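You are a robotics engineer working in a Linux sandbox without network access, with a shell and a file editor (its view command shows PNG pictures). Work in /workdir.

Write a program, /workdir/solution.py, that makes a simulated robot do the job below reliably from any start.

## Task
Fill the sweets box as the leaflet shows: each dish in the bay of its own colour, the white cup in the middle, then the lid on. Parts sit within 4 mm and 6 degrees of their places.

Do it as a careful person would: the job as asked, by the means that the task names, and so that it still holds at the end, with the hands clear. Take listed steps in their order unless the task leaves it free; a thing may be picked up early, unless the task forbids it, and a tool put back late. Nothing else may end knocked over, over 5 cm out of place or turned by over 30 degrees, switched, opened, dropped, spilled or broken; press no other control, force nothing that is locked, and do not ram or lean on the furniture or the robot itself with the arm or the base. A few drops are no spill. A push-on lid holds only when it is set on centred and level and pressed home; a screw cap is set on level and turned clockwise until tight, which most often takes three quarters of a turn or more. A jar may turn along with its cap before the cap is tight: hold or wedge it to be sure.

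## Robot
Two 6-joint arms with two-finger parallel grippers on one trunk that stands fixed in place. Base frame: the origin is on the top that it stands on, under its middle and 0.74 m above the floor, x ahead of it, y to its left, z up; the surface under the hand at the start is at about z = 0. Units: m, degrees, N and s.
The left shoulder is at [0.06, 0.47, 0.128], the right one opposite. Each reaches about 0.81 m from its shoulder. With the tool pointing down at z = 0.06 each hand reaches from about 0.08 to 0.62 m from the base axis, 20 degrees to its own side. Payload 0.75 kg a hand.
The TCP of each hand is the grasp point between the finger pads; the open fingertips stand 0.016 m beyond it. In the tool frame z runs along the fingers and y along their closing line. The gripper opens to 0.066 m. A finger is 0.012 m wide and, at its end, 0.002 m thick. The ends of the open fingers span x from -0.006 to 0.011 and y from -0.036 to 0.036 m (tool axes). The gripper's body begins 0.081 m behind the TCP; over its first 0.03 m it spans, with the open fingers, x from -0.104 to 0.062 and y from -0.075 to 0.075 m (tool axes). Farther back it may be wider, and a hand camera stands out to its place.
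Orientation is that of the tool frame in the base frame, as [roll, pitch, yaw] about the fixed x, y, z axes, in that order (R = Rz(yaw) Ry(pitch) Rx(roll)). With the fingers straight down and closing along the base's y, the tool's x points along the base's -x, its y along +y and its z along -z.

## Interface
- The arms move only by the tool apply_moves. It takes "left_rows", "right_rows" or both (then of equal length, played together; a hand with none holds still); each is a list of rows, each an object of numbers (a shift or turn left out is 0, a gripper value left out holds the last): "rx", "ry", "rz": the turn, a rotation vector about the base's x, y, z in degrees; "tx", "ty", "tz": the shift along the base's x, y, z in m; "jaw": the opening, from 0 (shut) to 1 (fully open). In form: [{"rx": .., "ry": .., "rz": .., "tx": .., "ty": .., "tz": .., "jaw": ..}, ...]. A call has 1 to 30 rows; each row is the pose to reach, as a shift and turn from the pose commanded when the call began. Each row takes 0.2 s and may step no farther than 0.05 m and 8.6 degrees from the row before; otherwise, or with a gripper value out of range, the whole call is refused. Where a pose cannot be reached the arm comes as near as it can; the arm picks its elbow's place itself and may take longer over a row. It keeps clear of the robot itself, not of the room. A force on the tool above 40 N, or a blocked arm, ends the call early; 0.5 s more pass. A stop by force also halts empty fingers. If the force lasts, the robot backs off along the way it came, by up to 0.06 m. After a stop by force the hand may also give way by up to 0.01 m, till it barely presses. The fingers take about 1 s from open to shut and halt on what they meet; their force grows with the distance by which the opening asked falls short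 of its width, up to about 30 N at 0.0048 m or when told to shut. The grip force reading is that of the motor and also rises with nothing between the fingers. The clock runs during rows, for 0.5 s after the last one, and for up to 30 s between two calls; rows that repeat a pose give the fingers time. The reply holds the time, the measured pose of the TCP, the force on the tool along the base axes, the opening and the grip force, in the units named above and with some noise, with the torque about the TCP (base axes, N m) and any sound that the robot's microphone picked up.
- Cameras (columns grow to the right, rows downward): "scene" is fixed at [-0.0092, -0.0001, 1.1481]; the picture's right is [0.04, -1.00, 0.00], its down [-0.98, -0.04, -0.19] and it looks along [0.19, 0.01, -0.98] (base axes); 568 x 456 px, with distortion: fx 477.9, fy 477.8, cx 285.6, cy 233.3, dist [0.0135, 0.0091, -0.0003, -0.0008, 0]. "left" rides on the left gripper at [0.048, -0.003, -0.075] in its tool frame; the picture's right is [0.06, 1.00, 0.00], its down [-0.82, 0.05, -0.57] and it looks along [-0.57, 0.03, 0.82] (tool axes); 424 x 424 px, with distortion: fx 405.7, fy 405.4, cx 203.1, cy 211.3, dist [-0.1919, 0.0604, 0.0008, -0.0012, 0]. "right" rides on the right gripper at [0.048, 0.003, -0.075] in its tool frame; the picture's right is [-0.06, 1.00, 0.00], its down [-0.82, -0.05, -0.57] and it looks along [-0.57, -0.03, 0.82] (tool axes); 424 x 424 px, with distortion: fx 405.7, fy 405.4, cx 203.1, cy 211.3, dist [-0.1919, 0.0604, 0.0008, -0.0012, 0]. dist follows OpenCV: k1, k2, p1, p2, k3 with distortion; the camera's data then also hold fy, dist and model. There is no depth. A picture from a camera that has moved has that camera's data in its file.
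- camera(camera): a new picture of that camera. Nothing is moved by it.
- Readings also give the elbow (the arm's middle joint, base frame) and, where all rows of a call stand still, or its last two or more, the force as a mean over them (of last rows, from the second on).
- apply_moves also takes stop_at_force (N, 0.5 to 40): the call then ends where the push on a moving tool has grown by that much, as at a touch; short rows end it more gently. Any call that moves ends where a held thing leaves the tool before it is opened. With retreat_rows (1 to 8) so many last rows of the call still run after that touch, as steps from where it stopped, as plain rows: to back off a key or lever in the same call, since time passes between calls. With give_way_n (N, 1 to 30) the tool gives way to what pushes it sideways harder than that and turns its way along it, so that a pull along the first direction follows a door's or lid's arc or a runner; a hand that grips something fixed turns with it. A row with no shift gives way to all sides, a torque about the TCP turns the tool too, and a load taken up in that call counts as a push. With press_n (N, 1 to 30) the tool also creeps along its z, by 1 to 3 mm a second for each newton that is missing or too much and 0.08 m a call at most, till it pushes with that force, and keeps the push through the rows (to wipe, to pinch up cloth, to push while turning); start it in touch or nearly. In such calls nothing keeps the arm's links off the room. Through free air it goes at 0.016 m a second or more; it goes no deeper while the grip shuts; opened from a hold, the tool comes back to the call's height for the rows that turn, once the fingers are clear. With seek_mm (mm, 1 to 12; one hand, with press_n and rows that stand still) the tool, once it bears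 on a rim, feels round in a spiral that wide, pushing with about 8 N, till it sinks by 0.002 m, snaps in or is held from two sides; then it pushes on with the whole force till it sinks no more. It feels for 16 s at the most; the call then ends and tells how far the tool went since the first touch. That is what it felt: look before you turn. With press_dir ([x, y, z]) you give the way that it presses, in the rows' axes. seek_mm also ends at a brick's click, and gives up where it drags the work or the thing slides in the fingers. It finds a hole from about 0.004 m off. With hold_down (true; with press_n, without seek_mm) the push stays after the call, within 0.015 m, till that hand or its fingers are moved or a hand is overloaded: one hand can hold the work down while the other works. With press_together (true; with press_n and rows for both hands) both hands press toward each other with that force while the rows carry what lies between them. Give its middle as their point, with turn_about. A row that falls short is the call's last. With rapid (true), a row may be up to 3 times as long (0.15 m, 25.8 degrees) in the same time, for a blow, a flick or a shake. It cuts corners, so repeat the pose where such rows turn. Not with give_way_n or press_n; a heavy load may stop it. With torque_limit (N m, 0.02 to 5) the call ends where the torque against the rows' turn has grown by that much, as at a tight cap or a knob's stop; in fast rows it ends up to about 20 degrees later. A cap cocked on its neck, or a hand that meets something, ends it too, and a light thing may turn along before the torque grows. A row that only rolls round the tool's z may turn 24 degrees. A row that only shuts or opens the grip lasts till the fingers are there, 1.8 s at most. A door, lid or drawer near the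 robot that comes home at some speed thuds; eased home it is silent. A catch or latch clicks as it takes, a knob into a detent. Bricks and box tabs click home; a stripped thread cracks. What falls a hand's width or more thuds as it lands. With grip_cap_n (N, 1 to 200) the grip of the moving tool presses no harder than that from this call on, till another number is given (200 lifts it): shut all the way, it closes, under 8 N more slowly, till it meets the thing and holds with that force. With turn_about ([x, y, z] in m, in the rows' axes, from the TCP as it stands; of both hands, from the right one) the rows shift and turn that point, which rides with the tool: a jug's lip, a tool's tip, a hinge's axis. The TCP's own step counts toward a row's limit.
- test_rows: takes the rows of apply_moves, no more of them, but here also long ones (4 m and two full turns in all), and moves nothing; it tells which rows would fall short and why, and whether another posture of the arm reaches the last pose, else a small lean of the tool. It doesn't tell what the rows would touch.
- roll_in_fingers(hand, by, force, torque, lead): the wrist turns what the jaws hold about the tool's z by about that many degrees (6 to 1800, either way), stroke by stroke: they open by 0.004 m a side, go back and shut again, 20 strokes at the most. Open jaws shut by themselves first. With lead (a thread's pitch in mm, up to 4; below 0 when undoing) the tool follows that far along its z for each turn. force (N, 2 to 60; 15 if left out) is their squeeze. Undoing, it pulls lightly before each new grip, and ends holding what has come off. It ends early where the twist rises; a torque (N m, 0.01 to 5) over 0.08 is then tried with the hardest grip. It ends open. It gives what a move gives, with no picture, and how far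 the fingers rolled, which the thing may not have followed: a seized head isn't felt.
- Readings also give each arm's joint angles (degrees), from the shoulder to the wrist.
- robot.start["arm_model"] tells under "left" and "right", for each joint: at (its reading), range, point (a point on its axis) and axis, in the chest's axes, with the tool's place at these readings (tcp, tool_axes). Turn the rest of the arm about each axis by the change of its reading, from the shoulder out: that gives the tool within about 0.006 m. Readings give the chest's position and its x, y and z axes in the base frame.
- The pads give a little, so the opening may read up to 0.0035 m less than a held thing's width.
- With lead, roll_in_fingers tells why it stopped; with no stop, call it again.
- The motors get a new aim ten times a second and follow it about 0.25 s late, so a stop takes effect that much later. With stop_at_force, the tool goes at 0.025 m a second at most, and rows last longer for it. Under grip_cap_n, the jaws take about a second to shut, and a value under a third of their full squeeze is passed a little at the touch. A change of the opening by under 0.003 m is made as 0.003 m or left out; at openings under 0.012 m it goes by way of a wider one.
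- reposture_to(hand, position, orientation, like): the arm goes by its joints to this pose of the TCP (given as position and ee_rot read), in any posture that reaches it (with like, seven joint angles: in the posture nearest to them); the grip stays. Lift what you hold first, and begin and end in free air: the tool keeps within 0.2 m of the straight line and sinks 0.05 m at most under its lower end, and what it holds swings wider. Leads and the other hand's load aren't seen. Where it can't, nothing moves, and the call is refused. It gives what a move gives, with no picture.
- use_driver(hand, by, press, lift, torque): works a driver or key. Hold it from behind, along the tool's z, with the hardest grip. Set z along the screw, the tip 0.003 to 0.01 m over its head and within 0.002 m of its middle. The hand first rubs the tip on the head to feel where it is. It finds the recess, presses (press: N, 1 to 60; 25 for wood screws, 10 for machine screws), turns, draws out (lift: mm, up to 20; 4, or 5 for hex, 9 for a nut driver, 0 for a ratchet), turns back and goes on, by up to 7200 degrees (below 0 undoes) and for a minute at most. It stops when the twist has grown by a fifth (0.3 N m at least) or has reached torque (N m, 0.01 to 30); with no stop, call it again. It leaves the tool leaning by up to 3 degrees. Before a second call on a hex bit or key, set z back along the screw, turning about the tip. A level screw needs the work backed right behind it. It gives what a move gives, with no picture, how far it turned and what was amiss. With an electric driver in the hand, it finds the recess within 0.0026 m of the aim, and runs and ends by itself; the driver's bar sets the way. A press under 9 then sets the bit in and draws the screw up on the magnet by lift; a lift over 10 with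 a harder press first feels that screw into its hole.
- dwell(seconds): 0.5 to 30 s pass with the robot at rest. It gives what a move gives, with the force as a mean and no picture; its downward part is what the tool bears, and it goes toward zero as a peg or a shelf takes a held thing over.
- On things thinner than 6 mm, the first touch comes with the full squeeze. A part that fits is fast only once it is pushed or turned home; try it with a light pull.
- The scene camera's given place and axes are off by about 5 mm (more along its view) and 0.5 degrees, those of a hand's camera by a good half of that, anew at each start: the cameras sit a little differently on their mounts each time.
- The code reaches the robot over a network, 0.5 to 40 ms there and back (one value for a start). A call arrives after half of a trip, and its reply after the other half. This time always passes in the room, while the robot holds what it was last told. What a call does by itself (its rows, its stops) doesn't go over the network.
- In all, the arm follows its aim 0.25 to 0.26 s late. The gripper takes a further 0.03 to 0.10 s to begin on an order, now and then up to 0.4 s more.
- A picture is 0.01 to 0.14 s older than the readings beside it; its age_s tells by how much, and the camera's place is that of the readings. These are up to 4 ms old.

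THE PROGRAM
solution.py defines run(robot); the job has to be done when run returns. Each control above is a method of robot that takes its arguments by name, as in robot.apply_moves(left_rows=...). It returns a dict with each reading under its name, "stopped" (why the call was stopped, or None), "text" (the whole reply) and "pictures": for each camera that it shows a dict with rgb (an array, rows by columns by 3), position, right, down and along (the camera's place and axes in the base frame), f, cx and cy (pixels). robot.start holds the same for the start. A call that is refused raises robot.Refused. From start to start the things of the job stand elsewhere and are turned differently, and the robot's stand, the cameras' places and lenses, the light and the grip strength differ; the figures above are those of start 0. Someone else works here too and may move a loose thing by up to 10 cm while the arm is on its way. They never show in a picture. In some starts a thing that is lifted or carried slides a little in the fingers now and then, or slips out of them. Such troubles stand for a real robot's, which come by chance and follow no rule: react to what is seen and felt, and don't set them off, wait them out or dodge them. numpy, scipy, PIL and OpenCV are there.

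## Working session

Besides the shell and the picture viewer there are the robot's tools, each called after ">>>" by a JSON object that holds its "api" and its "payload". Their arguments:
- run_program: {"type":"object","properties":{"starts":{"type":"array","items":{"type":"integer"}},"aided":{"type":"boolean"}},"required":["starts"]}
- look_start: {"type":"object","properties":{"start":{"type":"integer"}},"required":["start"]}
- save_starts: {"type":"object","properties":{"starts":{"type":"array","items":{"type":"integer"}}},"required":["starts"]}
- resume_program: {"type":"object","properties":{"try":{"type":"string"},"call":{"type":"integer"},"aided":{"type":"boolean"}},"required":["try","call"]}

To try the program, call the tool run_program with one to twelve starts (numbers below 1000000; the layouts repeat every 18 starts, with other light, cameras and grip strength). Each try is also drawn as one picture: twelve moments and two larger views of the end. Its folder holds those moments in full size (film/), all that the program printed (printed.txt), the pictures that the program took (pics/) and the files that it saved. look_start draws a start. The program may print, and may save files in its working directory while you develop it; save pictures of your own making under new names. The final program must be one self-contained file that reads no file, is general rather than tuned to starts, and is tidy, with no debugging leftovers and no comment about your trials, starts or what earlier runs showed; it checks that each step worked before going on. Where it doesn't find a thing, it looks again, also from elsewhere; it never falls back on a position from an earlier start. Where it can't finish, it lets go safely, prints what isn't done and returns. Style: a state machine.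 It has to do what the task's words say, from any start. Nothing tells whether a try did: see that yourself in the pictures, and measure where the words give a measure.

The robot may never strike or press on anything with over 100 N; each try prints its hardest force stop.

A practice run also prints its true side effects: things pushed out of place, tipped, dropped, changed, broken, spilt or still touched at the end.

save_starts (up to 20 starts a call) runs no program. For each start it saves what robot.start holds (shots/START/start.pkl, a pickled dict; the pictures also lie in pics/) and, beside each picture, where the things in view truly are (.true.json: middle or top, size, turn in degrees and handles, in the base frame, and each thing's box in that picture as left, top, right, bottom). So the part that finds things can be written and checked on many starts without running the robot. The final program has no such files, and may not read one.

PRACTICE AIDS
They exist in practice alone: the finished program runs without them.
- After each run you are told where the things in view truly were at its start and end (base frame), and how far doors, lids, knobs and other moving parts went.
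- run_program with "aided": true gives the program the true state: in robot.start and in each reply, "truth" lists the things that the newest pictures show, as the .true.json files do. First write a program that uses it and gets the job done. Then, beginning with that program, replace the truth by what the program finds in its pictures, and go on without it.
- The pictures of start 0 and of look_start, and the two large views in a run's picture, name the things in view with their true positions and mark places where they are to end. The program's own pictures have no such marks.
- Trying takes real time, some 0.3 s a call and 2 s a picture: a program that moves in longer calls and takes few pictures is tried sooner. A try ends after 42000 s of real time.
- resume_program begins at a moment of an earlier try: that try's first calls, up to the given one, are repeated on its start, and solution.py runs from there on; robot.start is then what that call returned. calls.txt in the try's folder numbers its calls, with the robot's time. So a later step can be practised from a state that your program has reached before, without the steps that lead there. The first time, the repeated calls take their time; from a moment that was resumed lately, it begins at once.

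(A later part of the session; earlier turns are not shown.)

View /tmp/h0.png

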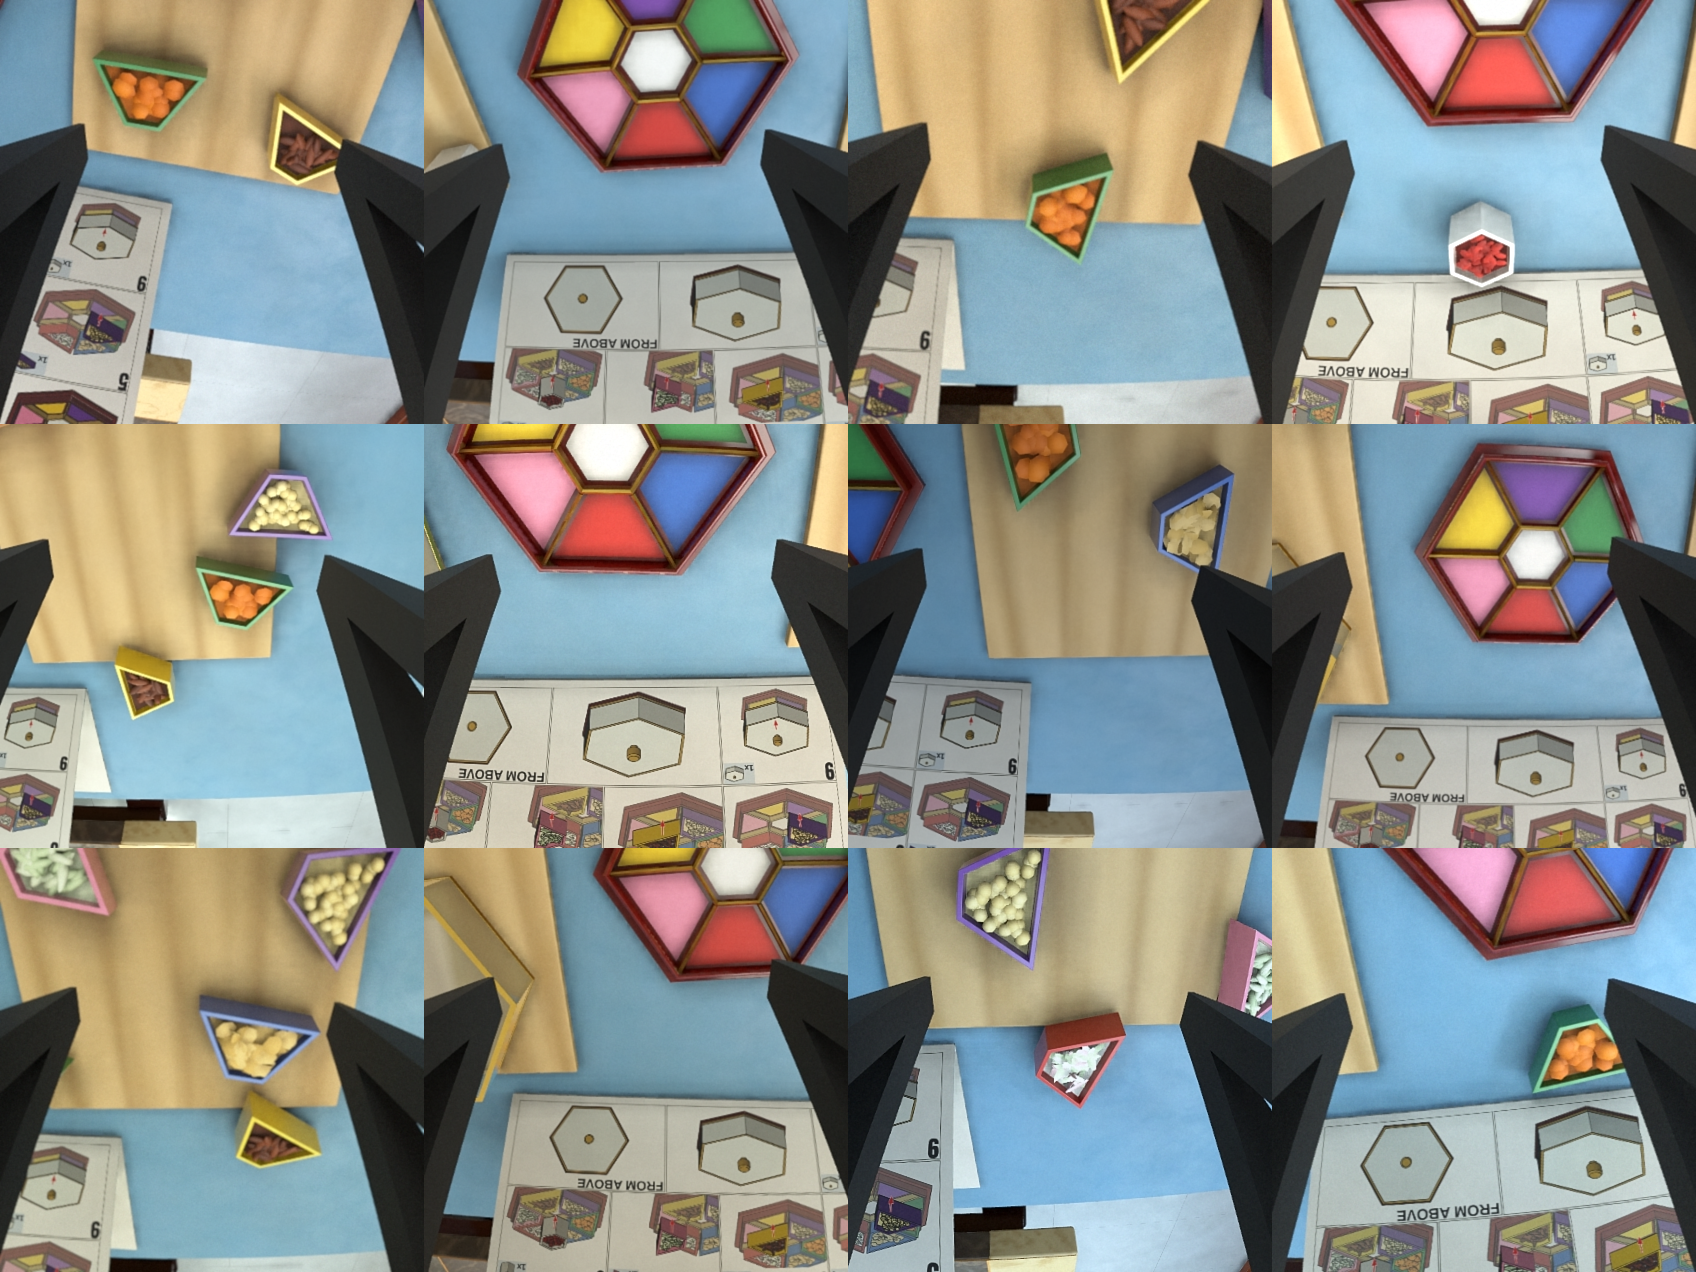

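View /tmp/s15.png

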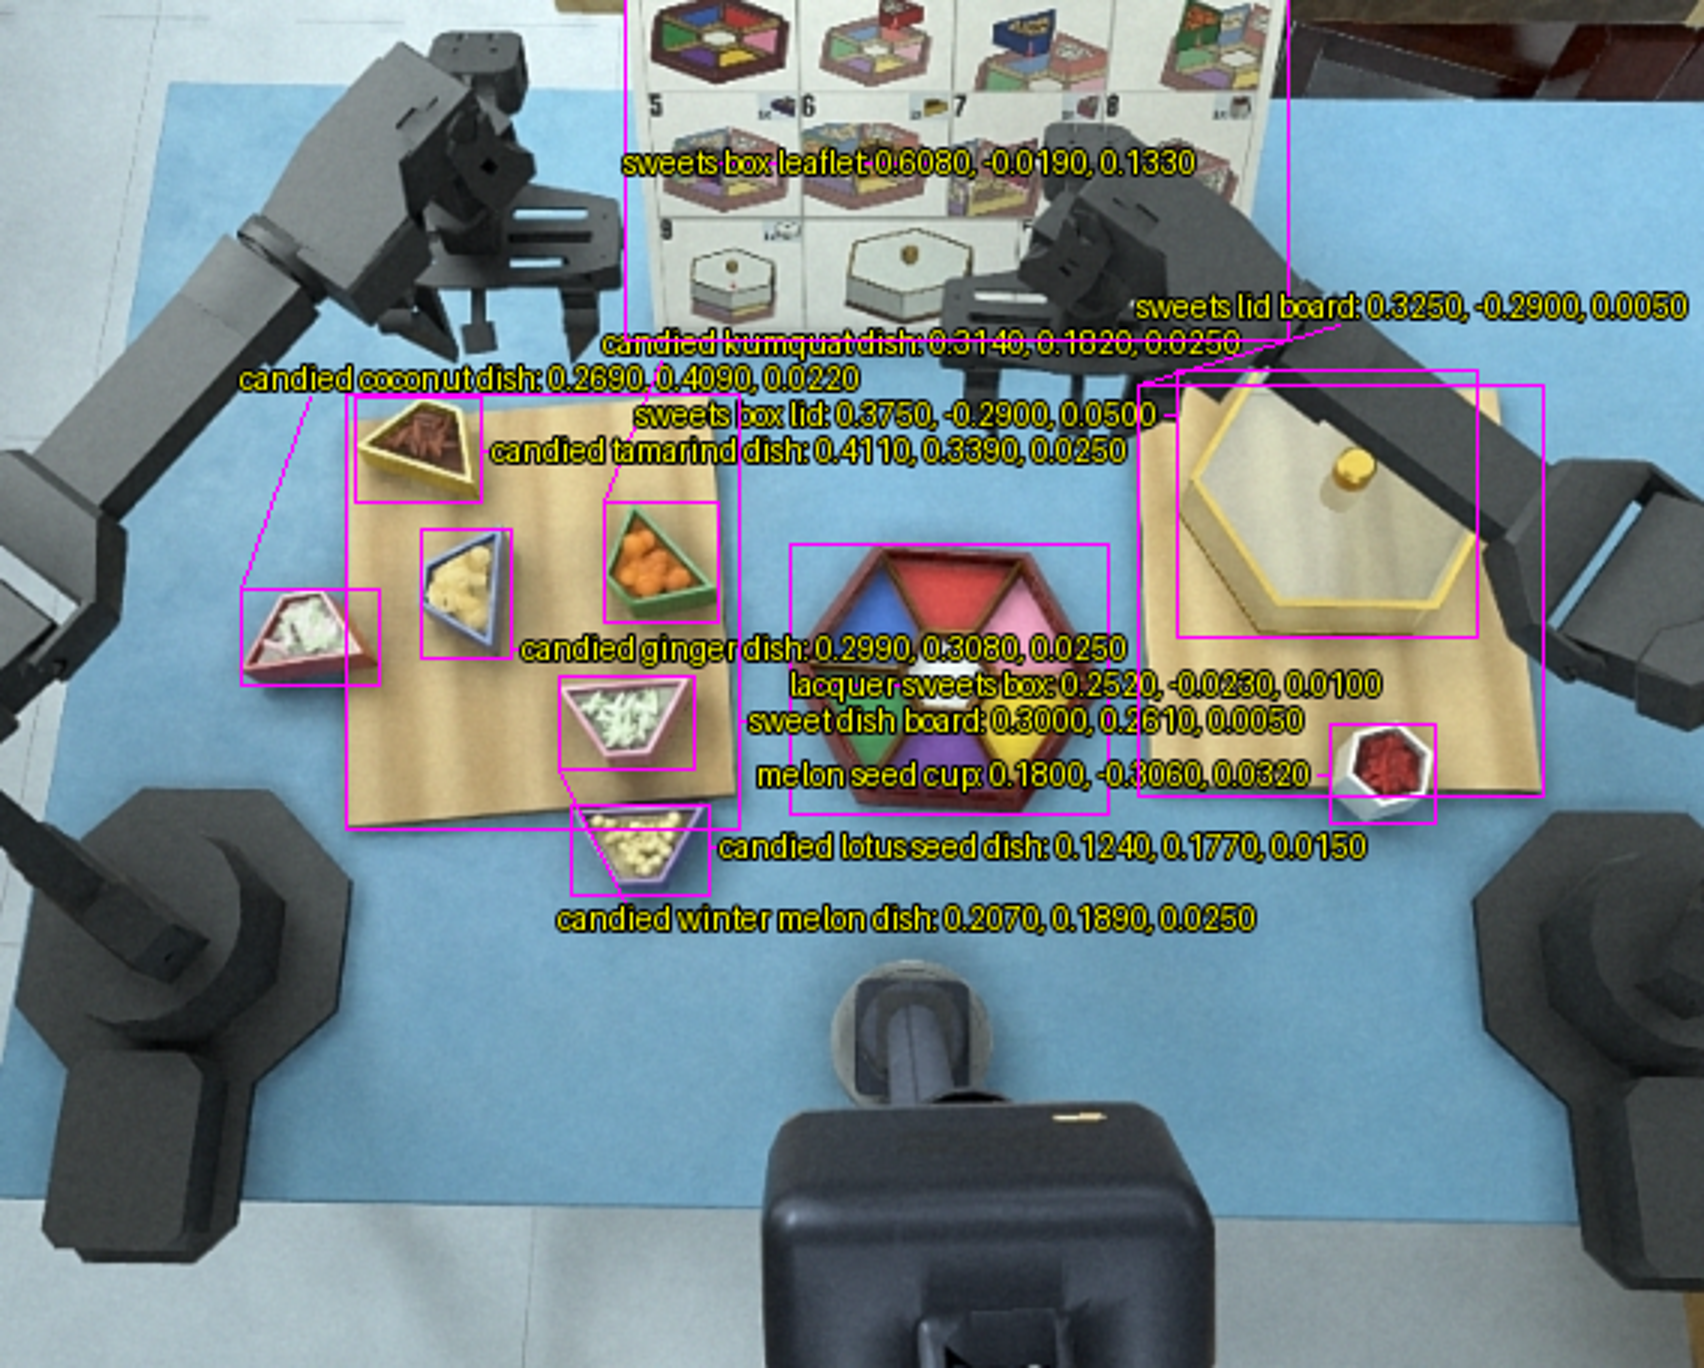

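```bash
mkdir -p /workdir/dev; cd /workdir; cat > solution.py <<'EOF'
import numpy as np, pickle, os, time
from scipy.spatial.transform import Rotation as Rot
LOG=[]
def R_of(rpy): return Rot.from_euler('xyz',rpy,degrees=True).as_matrix()
def down(yaw,pitch=0):
    return Rot.from_euler('z',yaw,degrees=True).as_matrix()@np.diag([-1.,1,-1])@Rot.from_euler('y',pitch,degrees=True).as_matrix()
class B:
    def __init__(s,robot): s.r=robot; s.last=robot.start
    def pose(s,h): return np.array(s.last[h+'_position']),R_of(s.last[h+'_ee_rot'])
    def rel(s,h,d,rv,jaw=None,step=0.03,rstep=7,hold=1,**kw):
        n=max(1,int(np.ceil(max(np.linalg.norm(d)/step,np.linalg.norm(rv)/rstep))))
        rows=[]
        for i in list(range(1,n+1))+[n]*hold:
            a=i/n
            row=dict(zip(('tx','ty','tz','rx','ry','rz'),map(float,np.r_[d*a,rv*a])))
            if jaw is not None: row['jaw']=jaw
            rows.append(row)
        s.last=s.r.apply_moves(**{h+'_rows':rows},**kw)
        if s.last['stopped']: print('STOP',s.last['stopped'])
        return s.last
    def go(s,h,p,R,n=1,**kw):
        for k in range(n):
            p0,R0=s.pose(h)
            s.rel(h,np.array(p)-p0,Rot.from_matrix(R@R0.T).as_rotvec(degrees=True),**kw)
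            p1,R1=s.pose(h)
            print(h,k,'err',np.round((p1-p)*1000,1),np.round(Rot.from_matrix(R1@R.T).as_rotvec(degrees=True),1),s.last[h+'_wrist_force'],s.last['time_s'],list(s.last.get('pictures',{})))
    def pic(s,c,tag):
        t=time.time()
        s.last=s.r.camera(camera=c)
        LOG.append((tag,c,s.last))
        print('pic',tag,time.time()-t)
def run(robot):
    print(os.getcwd(),os.path.exists('/workdir/dev'))
    b=B(robot)
    T={t['name']:t for t in robot.start['truth']['things']} if isinstance(robot.start['truth'],dict) else {t['name']:t for t in robot.start['truth']}
    c=np.array(T['lacquer sweets box']['centre'])
    b.go('left',[0.25,0.42,0.28],down(0),2)
    print(b.last['text']); print(b.last.keys())
    b.go('right',[c[0]-0.12,c[1],0.20],down(0),3); b.pic('right','box0')
    print(b.last['text']); print(b.last.keys())
    b.go('right',[c[0]-0.07,c[1],0.12],down(0),3); b.pic('right','box1')
    b.go('right',[c[0]-0.02,c[1],0.06],down(0),3); b.pic('right','box2')
    b.go('right',[c[0],c[1]-0.055,0.06],down(60),3); b.pic('right','box3')
    b.go('right',[c[0],c[1]-0.10,0.10],down(90),3); b.pic('right','box4')
    b.go('right',[c[0],c[1]-0.17,0.08],down(90,-25),3); b.pic('right','box5')
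    b.go('right',[c[0]-0.05,c[1]-0.1,0.2],down(0),1)
    c=np.array(T['sweets box lid']['centre'])
    b.go('right',[c[0]-0.12,c[1],0.25],down(0),2); b.pic('right','lid0')
    b.go('right',[c[0]-0.03,c[1],0.15],down(0),2); b.pic('right','lid1')
    b.go('right',[c[0],c[1]+0.16,0.12],down(-90,-25),2); b.pic('right','lid2')
    c=np.array(T['melon seed cup']['centre'])
    b.go('right',[c[0]-0.05,c[1],0.2],down(0),1)
    b.go('right',[c[0]-0.02,c[1],0.10],down(0),2); b.pic('right','cup0')
    b.go('right',[0.25,-0.42,0.3],down(0),1)
    b.pic('scene','scene')
    c=np.array(T['candied winter melon dish']['centre'])
    b.go('left',[c[0]-0.06,c[1],0.16],down(0),2); b.pic('left','d0')
    b.go('left',[c[0]-0.01,c[1],0.08],down(0),2); b.pic('left','d1')
    for i in range(8):
        p0,R0=b.pose('left'); b.rel('left',np.array([0.001,0,0]),np.zeros(3)); p1,R1=b.pose('left'); print('step x',np.round((p1-p0)*1000,1),b.last['left_joint angles'],b.last['left_wrist_force'])
    for i in range(8):
        p0,R0=b.pose('left'); b.rel('left',np.array([-0.001,0,0]),np.zeros(3)); p1,R1=b.pose('left'); print('step -x',np.round((p1-p0)*1000,1),b.last['left_joint angles'],b.last['left_wrist_force'])
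    for i in range(8):
        p0,R0=b.pose('left'); b.rel('left',np.array([0,0,0.002]),np.zeros(3)); p1,R1=b.pose('left'); print('step z',np.round((p1-p0)*1000,1),b.last['left_joint angles'],b.last['left_wrist_force'])
    for i in range(8):
        p0,R0=b.pose('left'); b.rel('left',np.array([0,0,-0.002]),np.zeros(3)); p1,R1=b.pose('left'); print('step -z',np.round((p1-p0)*1000,1),b.last['left_joint angles'],b.last['left_wrist_force'])
    pickle.dump(LOG,open('log.pkl','wb'))
EOF
```

```text
(no output)
```

>>> {"api": "run_program", "payload": {"starts": [0], "aided": true}}

```text
start 0: the program crashed; ended at 6 s after 6 calls; force stops 0; side effects: none; picture: runs/003_start0/film.png
truly, at the start (base frame, m): lacquer sweets box middle [0.323, -0.035, 0.01], turned -88.0 degrees; candied coconut dish middle [0.125, 0.288, 0.015], turned -54.0 degrees; candied ginger dish middle [0.121, 0.142, 0.015], turned -93.0 degrees; candied kumquat dish middle [0.405, 0.188, 0.025], turned 90.0 degrees; candied lotus seed dish middle [0.284, 0.409, 0.02], turned -20.0 degrees; candied tamarind dish middle [0.427, 0.322, 0.025], turned 68.0 degrees; candied winter melon dish middle [0.266, 0.219, 0.025], turned -158.0 degrees; melon seed cup middle [0.408, -0.207, 0.032], turned 98.0 degrees; sweets box lid middle [0.31, -0.415, 0.05], turned -176.0 degrees; sweet dish board middle [0.325, 0.25, 0.005], turned -90.0 degrees; sweets box leaflet middle [0.615, 0.011, 0.133], turned -91.0 degrees; sweets lid board middle [0.302, -0.325, 0.005], turned -82.0 degrees
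truly, at the end (base frame, m): lacquer sweets box middle [0.323, -0.035, 0.01], turned -88.0 degrees; candied coconut dish middle [0.125, 0.288, 0.015], turned -54.0 degrees; candied ginger dish middle [0.121, 0.142, 0.015], turned -93.0 degrees; candied kumquat dish middle [0.405, 0.188, 0.025], turned 90.0 degrees; candied lotus seed dish middle [0.284, 0.409, 0.02], turned -20.0 degrees; candied tamarind dish middle [0.427, 0.322, 0.025], turned 68.0 degrees; candied winter melon dish middle [0.266, 0.219, 0.025], turned -158.0 degrees; melon seed cup middle [0.408, -0.207, 0.032], turned 98.0 degrees; sweets box lid middle [0.31, -0.415, 0.05], turned -176.0 degrees; sweet dish board middle [0.325, 0.25, 0.005], turned -90.0 degrees; sweets lid board middle [0.302, -0.325, 0.005], turned -82.0 degrees; sweets box leaflet middle [0.615, 0.011, 0.133], turned -91.0 degrees
/workdir/runs/003_start0 True
left 0 err [-0.1 -0.6  4.1] [-0.2 -0.5  0.1] [6.2, -2.9, 4.9] 2.1 []
left 1 err [-1.   0.5  1.9] [-0.3 -0.   0.1] [0.0, 0.3, 2.2] 3.0 []
time_s: 3.0
left_position: [0.249, 0.4205, 0.2819]
left_ee_rot: [-179.7, 0.0, -179.9]
left_wrist_force: [0.0, 0.3, 2.2]
left_torque: [-0.11, -0.08, -0.05]
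left_width: 0.0659
left_grasp_force: 0.0
left_joint angles: [14.3, -29.9, 0.0, 107.6, 0.3, 102.2, 14.4]
left_elbow: [-0.0351, 0.494, 0.418]
right_position: [0.2855, -0.042, 0.2389]
right_ee_rot: [-179.1, -0.5, -179.7]
right_wrist_force: [-0.1, -0.5, -0.6]
right_torque: [0.09, -0.13, -0.05]
right_width: 0.0659
right_grasp_force: 0.1
right_joint angles: [62.2, 29.0, 0.0, 46.1, 0.1, 106.0, 61.9]
right_elbow: [0.1522, -0.295, 0.362]
left joints allow a turn about the tool's z of: [190.0, -160.0]
chest position: [0.0001, -0.0, 0.1279]
chest axes: [[1.0, 0.0, 0.0], [0.0, 1.0, 0.0], [0.0, 0.0, 1.0]]
dict_keys(['stopped', 'text', 'time_s', 'left_position', 'left_ee_rot', 'left_wrist_force', 'left_torque', 'left_width', 'left_grasp_force', 'left_joint angles', 'left_elbow', 'right_position', 'right_ee_rot', 'right_wrist_force', 'right_torque', 'right_width', 'right_grasp_force', 'right_joint angles', 'right_elbow', "left joints allow a turn about the tool's z of", 'chest position', 'chest axes', 'truth', 'pictures'])
right 0 err [-0.6 -0.2 -5.3] [-0.9  0.3  0.1] [5.7, 17.1, 4.6] 4.5 []
right 1 err [ 0.2 -0.4  0. ] [ 0.3 -0.3  0.1] [5.5, 16.5, 4.8] 5.4 []
right 2 err [-0.2 -1.5  1.5] [-0.  -0.2 -0.3] [-1.9, -6.8, -6.0] 6.3 []
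pic box0 0.46621155738830566
taken
dict_keys(['stopped', 'text', 'taken', 'truth', 'pictures'])
Traceback (most recent call last):
  File "solution.py", line 41, in run
    b.go('right',[c[0]-0.07,c[1],0.12],down(0),3); b.pic('right','box1')
    ~~~~^^^^^^^^^^^^^^^^^^^^^^^^^^^^^^^^^^^^^^^^^
  File "solution.py", line 23, in go
    p0,R0=s.pose(h)
          ~~~~~~^^^
  File "solution.py", line 9, in pose
    def pose(s,h): return np.array(s.last[h+'_position']),R_of(s.last[h+'_ee_rot'])
                                   ~~~~~~^^^^^^^^^^^^^^^
KeyError: 'right_position'
```

```bash
cd /workdir; python - <<'EOF'
s=open('solution.py').read()
s=s.replace("""        s.last=s.r.camera(camera=c)
        LOG.append((tag,c,s.last))""","""        g=s.r.camera(camera=c)
        LOG.append((tag,c,s.last,g))""")
s=s.replace("    print(b.last['text']); print(b.last.keys())\n","")
open('solution.py','w').write(s)
EOF
```

```text
(no output)
```

>>> {"api": "run_program", "payload": {"starts": [0], "aided": true}}

```text
start 0: the program ran to its end; ended at 82 s after 80 calls; force stops 0; side effects: none; picture: runs/004_start0/film.png
truly, at the start (base frame, m): lacquer sweets box middle [0.323, -0.035, 0.01], turned -88.0 degrees; candied coconut dish middle [0.125, 0.288, 0.015], turned -54.0 degrees; candied ginger dish middle [0.121, 0.142, 0.015], turned -93.0 degrees; candied kumquat dish middle [0.405, 0.188, 0.025], turned 90.0 degrees; candied lotus seed dish middle [0.284, 0.409, 0.02], turned -20.0 degrees; candied tamarind dish middle [0.427, 0.322, 0.025], turned 68.0 degrees; candied winter melon dish middle [0.266, 0.219, 0.025], turned -158.0 degrees; melon seed cup middle [0.408, -0.207, 0.032], turned 98.0 degrees; sweets box lid middle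 [0.31, -0.415, 0.05], turned -176.0 degrees; sweet dish board middle [0.325, 0.25, 0.005], turned -90.0 degrees; sweets box leaflet middle [0.615, 0.011, 0.133], turned -91.0 degrees; sweets lid board middle [0.302, -0.325, 0.005], turned -82.0 degrees
truly, at the end (base frame, m): lacquer sweets box middle [0.323, -0.035, 0.01], turned -88.0 degrees; candied coconut dish middle [0.125, 0.288, 0.015], turned -54.0 degrees; candied ginger dish middle [0.121, 0.142, 0.015], turned -93.0 degrees; candied kumquat dish middle [0.405, 0.188, 0.025], turned 90.0 degrees; candied lotus seed dish middle [0.284, 0.409, 0.02], turned -20.0 degrees; candied tamarind dish middle [0.427, 0.322, 0.025], turned 68.0 degrees; candied winter melon dish middle [0.266, 0.219, 0.025], turned -158.0 degrees; melon seed cup middle [0.408, -0.207, 0.032], turned 98.0 degrees; sweets box lid middle [0.31, -0.415, 0.05], turned -176.0 degrees; sweet dish board middle [0.325, 0.25, 0.005], turned -90.0 degrees; sweets lid board middle [0.302, -0.325, 0.005], turned -82.0 degrees; sweets box leaflet middle [0.615, 0.011, 0.133], turned -91.0 degrees
-0.2]
step x [ 0.3  0.3 -0.7] [51.4, 0.1, 0.0, 119.9, 0.3, 60.4, 51.3] [-4.6, 5.4, 0.7]
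step x [0.2 0.  0. ] [51.4, 0.1, 0.0, 119.9, 0.3, 60.4, 51.2] [-5.0, 5.3, -0.7]
step x [0.9 0.3 0. ] [51.2, 0.2, 0.0, 119.9, 0.3, 60.4, 51.1] [-4.9, 5.9, -1.1]
step x [ 0.8  0.6 -0.1] [51.0, 0.2, 0.0, 119.8, 0.3, 60.4, 50.9] [-5.5, 5.8, -0.3]
step x [1.7 0.3 0. ] [50.7, 0.4, 0.0, 119.7, 0.3, 60.5, 50.6] [-5.7, 6.8, -1.1]
step x [ 0.9  0.5 -0.2] [50.6, 0.4, 0.0, 119.6, 0.3, 60.5, 50.5] [-5.5, 5.4, -0.8]
step -x [ 0.1 -0.1  0.1] [50.6, 0.4, 0.0, 119.6, 0.3, 60.5, 50.5] [-4.9, 6.7, -0.8]
step -x [ 0.1 -0.1  0.1] [50.6, 0.4, 0.0, 119.6, 0.3, 60.5, 50.5] [-3.9, 6.2, -0.4]
step -x [-0.1 -0.2  0.1] [50.6, 0.4, 0.0, 119.6, 0.3, 60.5, 50.5] [-2.1, 3.5, -0.1]
step -x [-0.8 -0.5 -0.2] [50.7, 0.4, 0.0, 119.6, 0.3, 60.5, 50.6] [1.1, 0.6, 0.0]
step -x [-1.1 -0.7  0.3] [51.0, 0.4, 0.0, 119.6, 0.3, 60.5, 50.9] [1.3, -1.2, 0.6]
step -x [-0.4 -0.4 -0.4] [51.1, 0.4, 0.0, 119.6, 0.3, 60.5, 51.0] [3.2, -4.0, -2.6]
step -x [-1.2 -0.6  0.2] [51.3, 0.4, 0.0, 119.7, 0.3, 60.5, 51.2] [5.6, -5.8, -1.2]
step -x [-1.7  0.7 -1.2] [51.5, 0.4, 0.0, 119.9, 0.3, 60.5, 51.4] [5.0, -6.2, -1.6]
step z [-0.5  0.7  0.2] [51.5, 0.4, 0.0, 119.9, 0.3, 60.7, 51.4] [4.8, -4.9, -4.1]
step z [-0.6  0.2  0.6] [51.5, 0.3, 0.0, 119.9, 0.3, 61.0, 51.4] [4.2, -4.2, -4.4]
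step z [-0.9  1.   0.7] [51.5, 0.1, 0.0, 119.9, 0.3, 61.4, 51.4] [2.8, -3.3, -5.8]
step z [-0.7  0.8  1.7] [51.5, -0.1, 0.0, 119.9, 0.3, 61.8, 51.4] [1.1, 0.0, -7.1]
step z [-0.3 -0.7  2.2] [51.6, -0.3, 0.0, 119.6, 0.3, 62.3, 51.5] [-0.3, -1.5, -6.7]
step z [0.  0.  1.3] [51.6, -0.3, 0.0, 119.3, 0.3, 62.6, 51.5] [0.7, -1.1, -8.2]
step z [0.  0.3 1.2] [51.6, -0.5, 0.0, 119.3, 0.3, 62.9, 51.5] [1.3, -2.7, -7.1]
step z [-0.2  0.1  2.8] [51.6, -0.8, 0.0, 119.1, 0.3, 63.3, 51.5] [1.1, -2.0, -6.6]
step -z [ 0.3 -0.4  0.2] [51.6, -0.8, 0.0, 119.1, 0.3, 63.2, 51.5] [2.3, -2.6, -2.5]
step -z [ 0.6 -1.  -0.1] [51.6, -0.9, 0.0, 119.1, 0.3, 62.9, 51.5] [0.6, 0.0, -1.2]
step -z [ 0.7 -0.7 -0.1] [51.6, -0.9, 0.0, 119.1, 0.3, 62.5, 51.5] [-0.4, -0.8, 1.4]
step -z [ 1.1 -1.5  0. ] [51.6, -0.9, 0.0, 119.1, 0.3, 62.1, 51.5] [0.4, 0.2, 3.5]
step -z [ 0.8 -0.8 -0.9] [51.6, -0.7, 0.0, 119.1, 0.3, 61.7, 51.5] [0.4, -1.3, 4.8]
step -z [-0.6  0.9 -2. ] [51.6, -0.7, 0.0, 119.5, 0.3, 61.3, 51.5] [0.8, -0.5, 4.2]
step -z [ 0.1 -0.3 -1.8] [51.6, -0.5, 0.0, 119.7, 0.3, 60.9, 51.5] [0.6, -0.8, 3.5]
step -z [ 0.   0.4 -1. ] [51.6, -0.4, 0.0, 119.8, 0.3, 60.7, 51.5] [-0.1, -0.1, 6.1]
```

```bash
cd /workdir/runs/004_start0; ls . pics film; head -75 printed.txt | cut -c1-150; python - <<'EOF'
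import pickle
from PIL import Image
L=pickle.load(open('log.pkl','rb'))
print(L[0][3]['truth'])
ims=[Image.fromarray(g['pictures'][c]['rgb']).resize((848,848),Image.BICUBIC) for t,c,l,g in L if c!='scene']
for k in range(3):
    W=Image.new('RGB',(1696,1696))
    for j,im in enumerate(ims[k*4:k*4+4]): W.paste(im,((j%2)*848,(j//2)*848))
    W.save(f'/tmp/e{k}.png')
EOF
```

```text
.:
calls.txt
film
film.png
log.pkl
pics
printed.txt
solution.py

film:
00_0s.png
01_5s.png
02_16s.png
03_22s.png
04_33s.png
05_38s.png
06_47s.png
07_53s.png
08_64s.png
09_69s.png
10_80s.png
11_82s.png

pics:
000_left.json
000_left.png
000_right.json
000_right.png
000_scene.json
000_scene.png
007_right.json
007_right.png
011_right.json
011_right.png
016_right.json
016_right.png
021_right.json
021_right.png
025_right.json
025_right.png
030_right.json
030_right.png
035_right.json
035_right.png
039_right.json
039_right.png
043_right.json
043_right.png
048_right.json
048_right.png
050_scene.json
050_scene.png
053_left.json
053_left.png
057_left.json
057_left.png
/workdir/runs/004_start0 True
left 0 err [-0.1 -0.6  4.1] [-0.2 -0.5  0.1] [6.2, -2.9, 4.9] 2.1 []
left 1 err [-1.   0.5  1.9] [-0.3 -0.   0.1] [0.0, 0.3, 2.2] 3.0 []
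right 0 err [-0.6 -0.2 -5.3] [-0.9  0.3  0.1] [5.7, 17.1, 4.6] 4.5 []
right 1 err [ 0.2 -0.4  0. ] [ 0.3 -0.3  0.1] [5.5, 16.5, 4.8] 5.4 []
right 2 err [-0.2 -1.5  1.5] [-0.  -0.2 -0.3] [-1.9, -6.8, -6.0] 6.3 []
pic box0 0.36754345893859863
right 0 err [-0.9  2.9  8.3] [ 1.1 -0.5 -0.2] [1.0, 2.0, 5.4] 7.8 []
right 1 err [-0.4 -0.1  1.2] [0.3 0.1 0.3] [0.4, 1.6, 4.5] 8.8 []
right 2 err [ 0.  -1.2 -1.6] [-0.2  0.3  0.2] [-2.7, -4.9, 0.6] 9.7 []
pic box1 0.36693835258483887
right 0 err [-0.6 -4.3 -3.4] [-0.6  0.4 -0.2] [-6.6, -11.6, 1.1] 11.0 []
right 1 err [ 2.1  0.8 -0.4] [-0.   0.  -0.2] [-6.4, -11.4, -1.3] 11.9 []
right 2 err [ 0.4  1.9 -0.4] [-0.   0.  -0.2] [0.6, 0.6, 0.7] 12.8 []
pic box2 0.4036834239959717
right 0 err [-1.4 -0.2 -5.3] [-0.6  1.7  0.3] [9.6, 13.4, -0.9] 15.3 []
right 1 err [ 0.7 -1.4 -1.1] [-0.  -0.   0.3] [9.3, 14.1, -1.3] 16.2 []
right 2 err [-0.5 -0.7 -0.9] [ 0.1  0.2 -0.2] [5.0, 5.6, -4.2] 17.2 []
pic box3 0.4667842388153076
right 0 err [0.3 5.8 2.5] [0.9 0.5 0. ] [7.9, 11.4, -1.7] 18.9 []
right 1 err [-0.1 -0.9  1.9] [-0.1  0.3  0.1] [8.9, 11.3, 0.1] 19.8 []
right 2 err [-0.3 -1.1  1.3] [-0.1  0.3  0.1] [8.8, 10.8, 0.0] 20.7 []
pic box4 0.3946688175201416
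right 0 err [-0.2 -1.1  2.9] [ 0.3 -0.1 -0.5] [8.5, 6.3, -1.3] 22.2 []
right 1 err [-0.1 -0.9  2.8] [ 0.4 -0.4 -0.3] [-1.3, -1.6, 0.4] 23.1 []
right 2 err [-0.2 -0.8  1.4] [ 0.3 -0.4  0.1] [-4.1, -2.7, 1.8] 24.1 []
pic box5 0.5767529010772705
right 0 err [ 0.7  0.6 -1.5] [-1.1 -0.   0.2] [-6.4, -9.7, -4.9] 27.6 []
right 0 err [2.5 2.5 5.8] [ 0.3 -0.1 -0.1] [5.4, 4.0, 4.9] 30.4 []
right 1 err [-1.4 -0.9 -0.5] [ 0.2  0.4 -0. ] [4.3, 2.7, 6.2] 31.3 []
pic lid0 0.4997599124908447
right 0 err [ 0.5 -0.3 -0.6] [ 0.4 -0.3  0.1] [0.0, 1.2, 4.0] 33.0 []
right 1 err [-0.5 -0.8 -1. ] [-0.  -0.1 -0. ] [-2.6, -1.1, -1.0] 34.0 []
pic lid1 0.4335141181945801
right 0 err [-1.6 -1.5 -2.1] [-0.8  0.7  0.2] [-5.9, -8.5, -1.5] 37.5 []
right 1 err [-0.2  0.4 -2.6] [-0.5  0.2 -0.4] [-0.1, -1.1, -1.5] 38.4 []
pic lid2 1.0133788585662842
right 0 err [-1.6  3.1  0.6] [ 0.   1.6 -0.5] [-8.9, -6.8, -5.2] 41.9 []
right 0 err [3.  1.3 3.4] [ 0.4 -0.  -0.1] [1.0, 1.5, 3.9] 43.4 []
right 1 err [ 0.4 -1.4 -1.9] [-0.   0.3  0.2] [4.0, 2.8, 3.3] 44.3 []
pic cup0 0.4907801151275635
right 0 err [-0.4  1.2 -1. ] [ 0.   0.6 -0. ] [0.1, 1.0, -6.7] 47.2 []
pic scene 0.5170164108276367
left 0 err [-2.6  4.9 -4.9] [ 0.7  0.2 -0.2] [-2.9, 5.8, -1.2] 49.5 []
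left 1 err [ 1.5 -1.6  0.6] [-0.2 -0.4 -0.1] [-4.0, 6.7, -3.8] 50.4 []
pic d0 0.4454479217529297
left 0 err [ 0.8 -3.   3.8] [-0.4 -0.4  0.1] [0.4, -1.5, 5.5] 51.9 []
left 1 err [0.2 0.2 0.8] [-0.2  0.1  0.1] [-0.2, -1.1, 5.2] 52.8 []
pic d1 0.5580341815948486
step x [ 0.8  0.7 -0.3] [51.6, -0.3, 0.0, 120.0, 0.3, 60.4, 51.5] [-1.0, 0.6, 2.7]
step x [ 0.7  0.8 -1.9] [51.4, 0.0, 0.0, 120.0, 0.3, 60.4, 51.3] [-4.0, 5.0, -0.2]
step x [ 0.3  0.3 -0.7] [51.4, 0.1, 0.0, 119.9, 0.3, 60.4, 51.3] [-4.6, 5.4, 0.7]
step x [0.2 0.  0. ] [51.4, 0.1, 0.0, 119.9, 0.3, 60.4, 51.2] [-5.0, 5.3, -0.7]
step x [0.9 0.3 0. ] [51.2, 0.2, 0.0, 119.9, 0.3, 60.4, 51.1] [-4.9, 5.9, -1.1]
step x [ 0.8  0.6 -0.1] [51.0, 0.2, 0.0, 119.8, 0.3, 60.4, 50.9] [-5.5, 5.8, -0.3]
step x [1.7 0.3 0. ] [50.7, 0.4, 0.0, 119.7, 0.3, 60.5, 50.6] [-5.7, 6.8, -1.1]
step x [ 0.9  0.5 -0.2] [50.6, 0.4, 0.0, 119.6, 0.3, 60.5, 50.5] [-5.5, 5.4, -0.8]
step -x [ 0.1 -0.1  0.1] [50.6, 0.4, 0.0, 119.6, 0.3, 60.5, 50.5] [-4.9, 6.7, -0.8]
step -x [ 0.1 -0.1  0.1] [50.6, 0.4, 0.0, 119.6, 0.3, 60.5, 50.5] [-3.9, 6.2, -0.4]
step -x [-0.1 -0.2  0.1] [50.6, 0.4, 0.0, 119.6, 0.3, 60.5, 50.5] [-2.1, 3.5, -0.1]
step -x [-0.8 -0.5 -0.2] [50.7, 0.4, 0.0, 119.6, 0.3, 60.5, 50.6] [1.1, 0.6, 0.0]
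step -x [-1.1 -0.7  0.3] [51.0, 0.4, 0.0, 119.6, 0.3, 60.5, 50.9] [1.3, -1.2, 0.6]
step -x [-0.4 -0.4 -0.4] [51.1, 0.4, 0.0, 119.6, 0.3, 60.5, 51.0] [3.2, -4.0, -2.6]
step -x [-1.2 -0.6  0.2] [51.3, 0.4, 0.0, 119.7, 0.3, 60.5, 51.2] [5.6, -5.8, -1.2]
step -x [-1.7  0.7 -1.2] [51.5, 0.4, 0.0, 119.9, 0.3, 60.5, 51.4] [5.0, -6.2, -1.6]
step z [-0.5  0.7  0.2] [51.5, 0.4, 0.0, 119.9, 0.3, 60.7, 51.4] [4.8, -4.9, -4.1]
step z [-0.6  0.2  0.6] [51.5, 0.3, 0.0, 119.9, 0.3, 61.0, 51.4] [4.2, -4.2, -4.4]
step z [-0.9  1.   0.7] [51.5, 0.1, 0.0, 119.9, 0.3, 61.4, 51.4] [2.8, -3.3, -5.8]
step z [-0.7  0.8  1.7] [51.5, -0.1, 0.0, 119.9, 0.3, 61.8, 51.4] [1.1, 0.0, -7.1]
step z [-0.3 -0.7  2.2] [51.6, -0.3, 0.0, 119.6, 0.3, 62.3, 51.5] [-0.3, -1.5, -6.7]
step z [0.  0.  1.3] [51.6, -0.3, 0.0, 119.3, 0.3, 62.6, 51.5] [0.7, -1.1, -8.2]
step z [0.  0.3 1.2] [51.6, -0.5, 0.0, 119.3, 0.3, 62.9, 51.5] [1.3, -2.7, -7.1]
step z [-0.2  0.1  2.8] [51.6, -0.8, 0.0, 119.1, 0.3, 63.3, 51.5] [1.1, -2.0, -6.6]
step -z [ 0.3 -0.4  0.2] [51.6, -0.8, 0.0, 119.1, 0.3, 63.2, 51.5] [2.3, -2.6, -2.5]
step -z [ 0.6 -1.  -0.1] [51.6, -0.9, 0.0, 119.1, 0.3, 62.9, 51.5] [0.6, 0.0, -1.2]
[{'name': 'lacquer sweets box', 'centre': [0.323, -0.035, 0.01], 'size': [0.218, 0.189, 0.02], 'yaw': -88.0, 'tilt': 0, 'foot_top_z': [0.0, 0.02]}, {'name': 'candied coconut dish', 'centre': [0.125, 0.288, 0.015], 'size': [0.088, 0.051, 0.03], 'yaw': -54.0, 'tilt': 0, 'foot_top_z': [0.0, 0.03]}, {'name': 'candied ginger dish', 'centre': [0.121, 0.142, 0.015], 'size': [0.088, 0.051, 0.03], 'yaw': -93.0, 'tilt': 0, 'foot_top_z': [0.0, 0.03]}, {'name': 'candied kumquat dish', 'centre': [0.405, 0.188, 0.025], 'size': [0.088, 0.051, 0.03], 'yaw': 90.0, 'tilt': 0, 'foot_top_z': [0.01, 0.04]}, {'name': 'candied lotus seed dish', 'centre':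 [0.284, 0.409, 0.02], 'size': [0.088, 0.051, 0.03], 'yaw': -20.0, 'tilt': 12, 'foot_top_z': [0.0, 0.04]}, {'name': 'candied tamarind dish', 'centre': [0.427, 0.322, 0.025], 'size': [0.088, 0.051, 0.03], 'yaw': 68.0, 'tilt': 0, 'foot_top_z': [0.01, 0.04]}, {'name': 'candied winter melon dish', 'centre': [0.266, 0.219, 0.025], 'size': [0.088, 0.051, 0.03], 'yaw': -158.0, 'tilt': 0, 'foot_top_z': [0.01, 0.04]}, {'name': 'melon seed cup', 'centre': [0.408, -0.207, 0.032], 'size': [0.059, 0.051, 0.043], 'yaw': 98.0, 'tilt': 0, 'foot_top_z': [0.01, 0.053]}, {'name': 'sweets box lid', 'centre': [0.31, -0.415, 0.05], 'size': [0.211, 0.182, 0.079], 'yaw': -176.0, 'tilt': 0, 'foot_top_z': [0.01, 0.089]}, {'name': 'sweet dish board', 'centre': [0.325, 0.25, 0.005], 'size': [0.26, 0.3, 0.01], 'yaw': -90.0, 'tilt': 0, 'foot_top_z': [0.0, 0.01]}, {'name': 'sweets lid board', 'centre': [0.302, -0.325, 0.005], 'size': [0.26, 0.3, 0.01], 'yaw': -82.0, 'tilt': 0, 'foot_top_z': [0.0, 0.01]}, {'name': 'sweets box leaflet', 'centre': [0.615, 0.011, 0.133], 'size': [0.42, 0.193, 0.265], 'yaw': -91.0, 'tilt': 0, 'foot_top_z': [0.0, 0.265]}]
```

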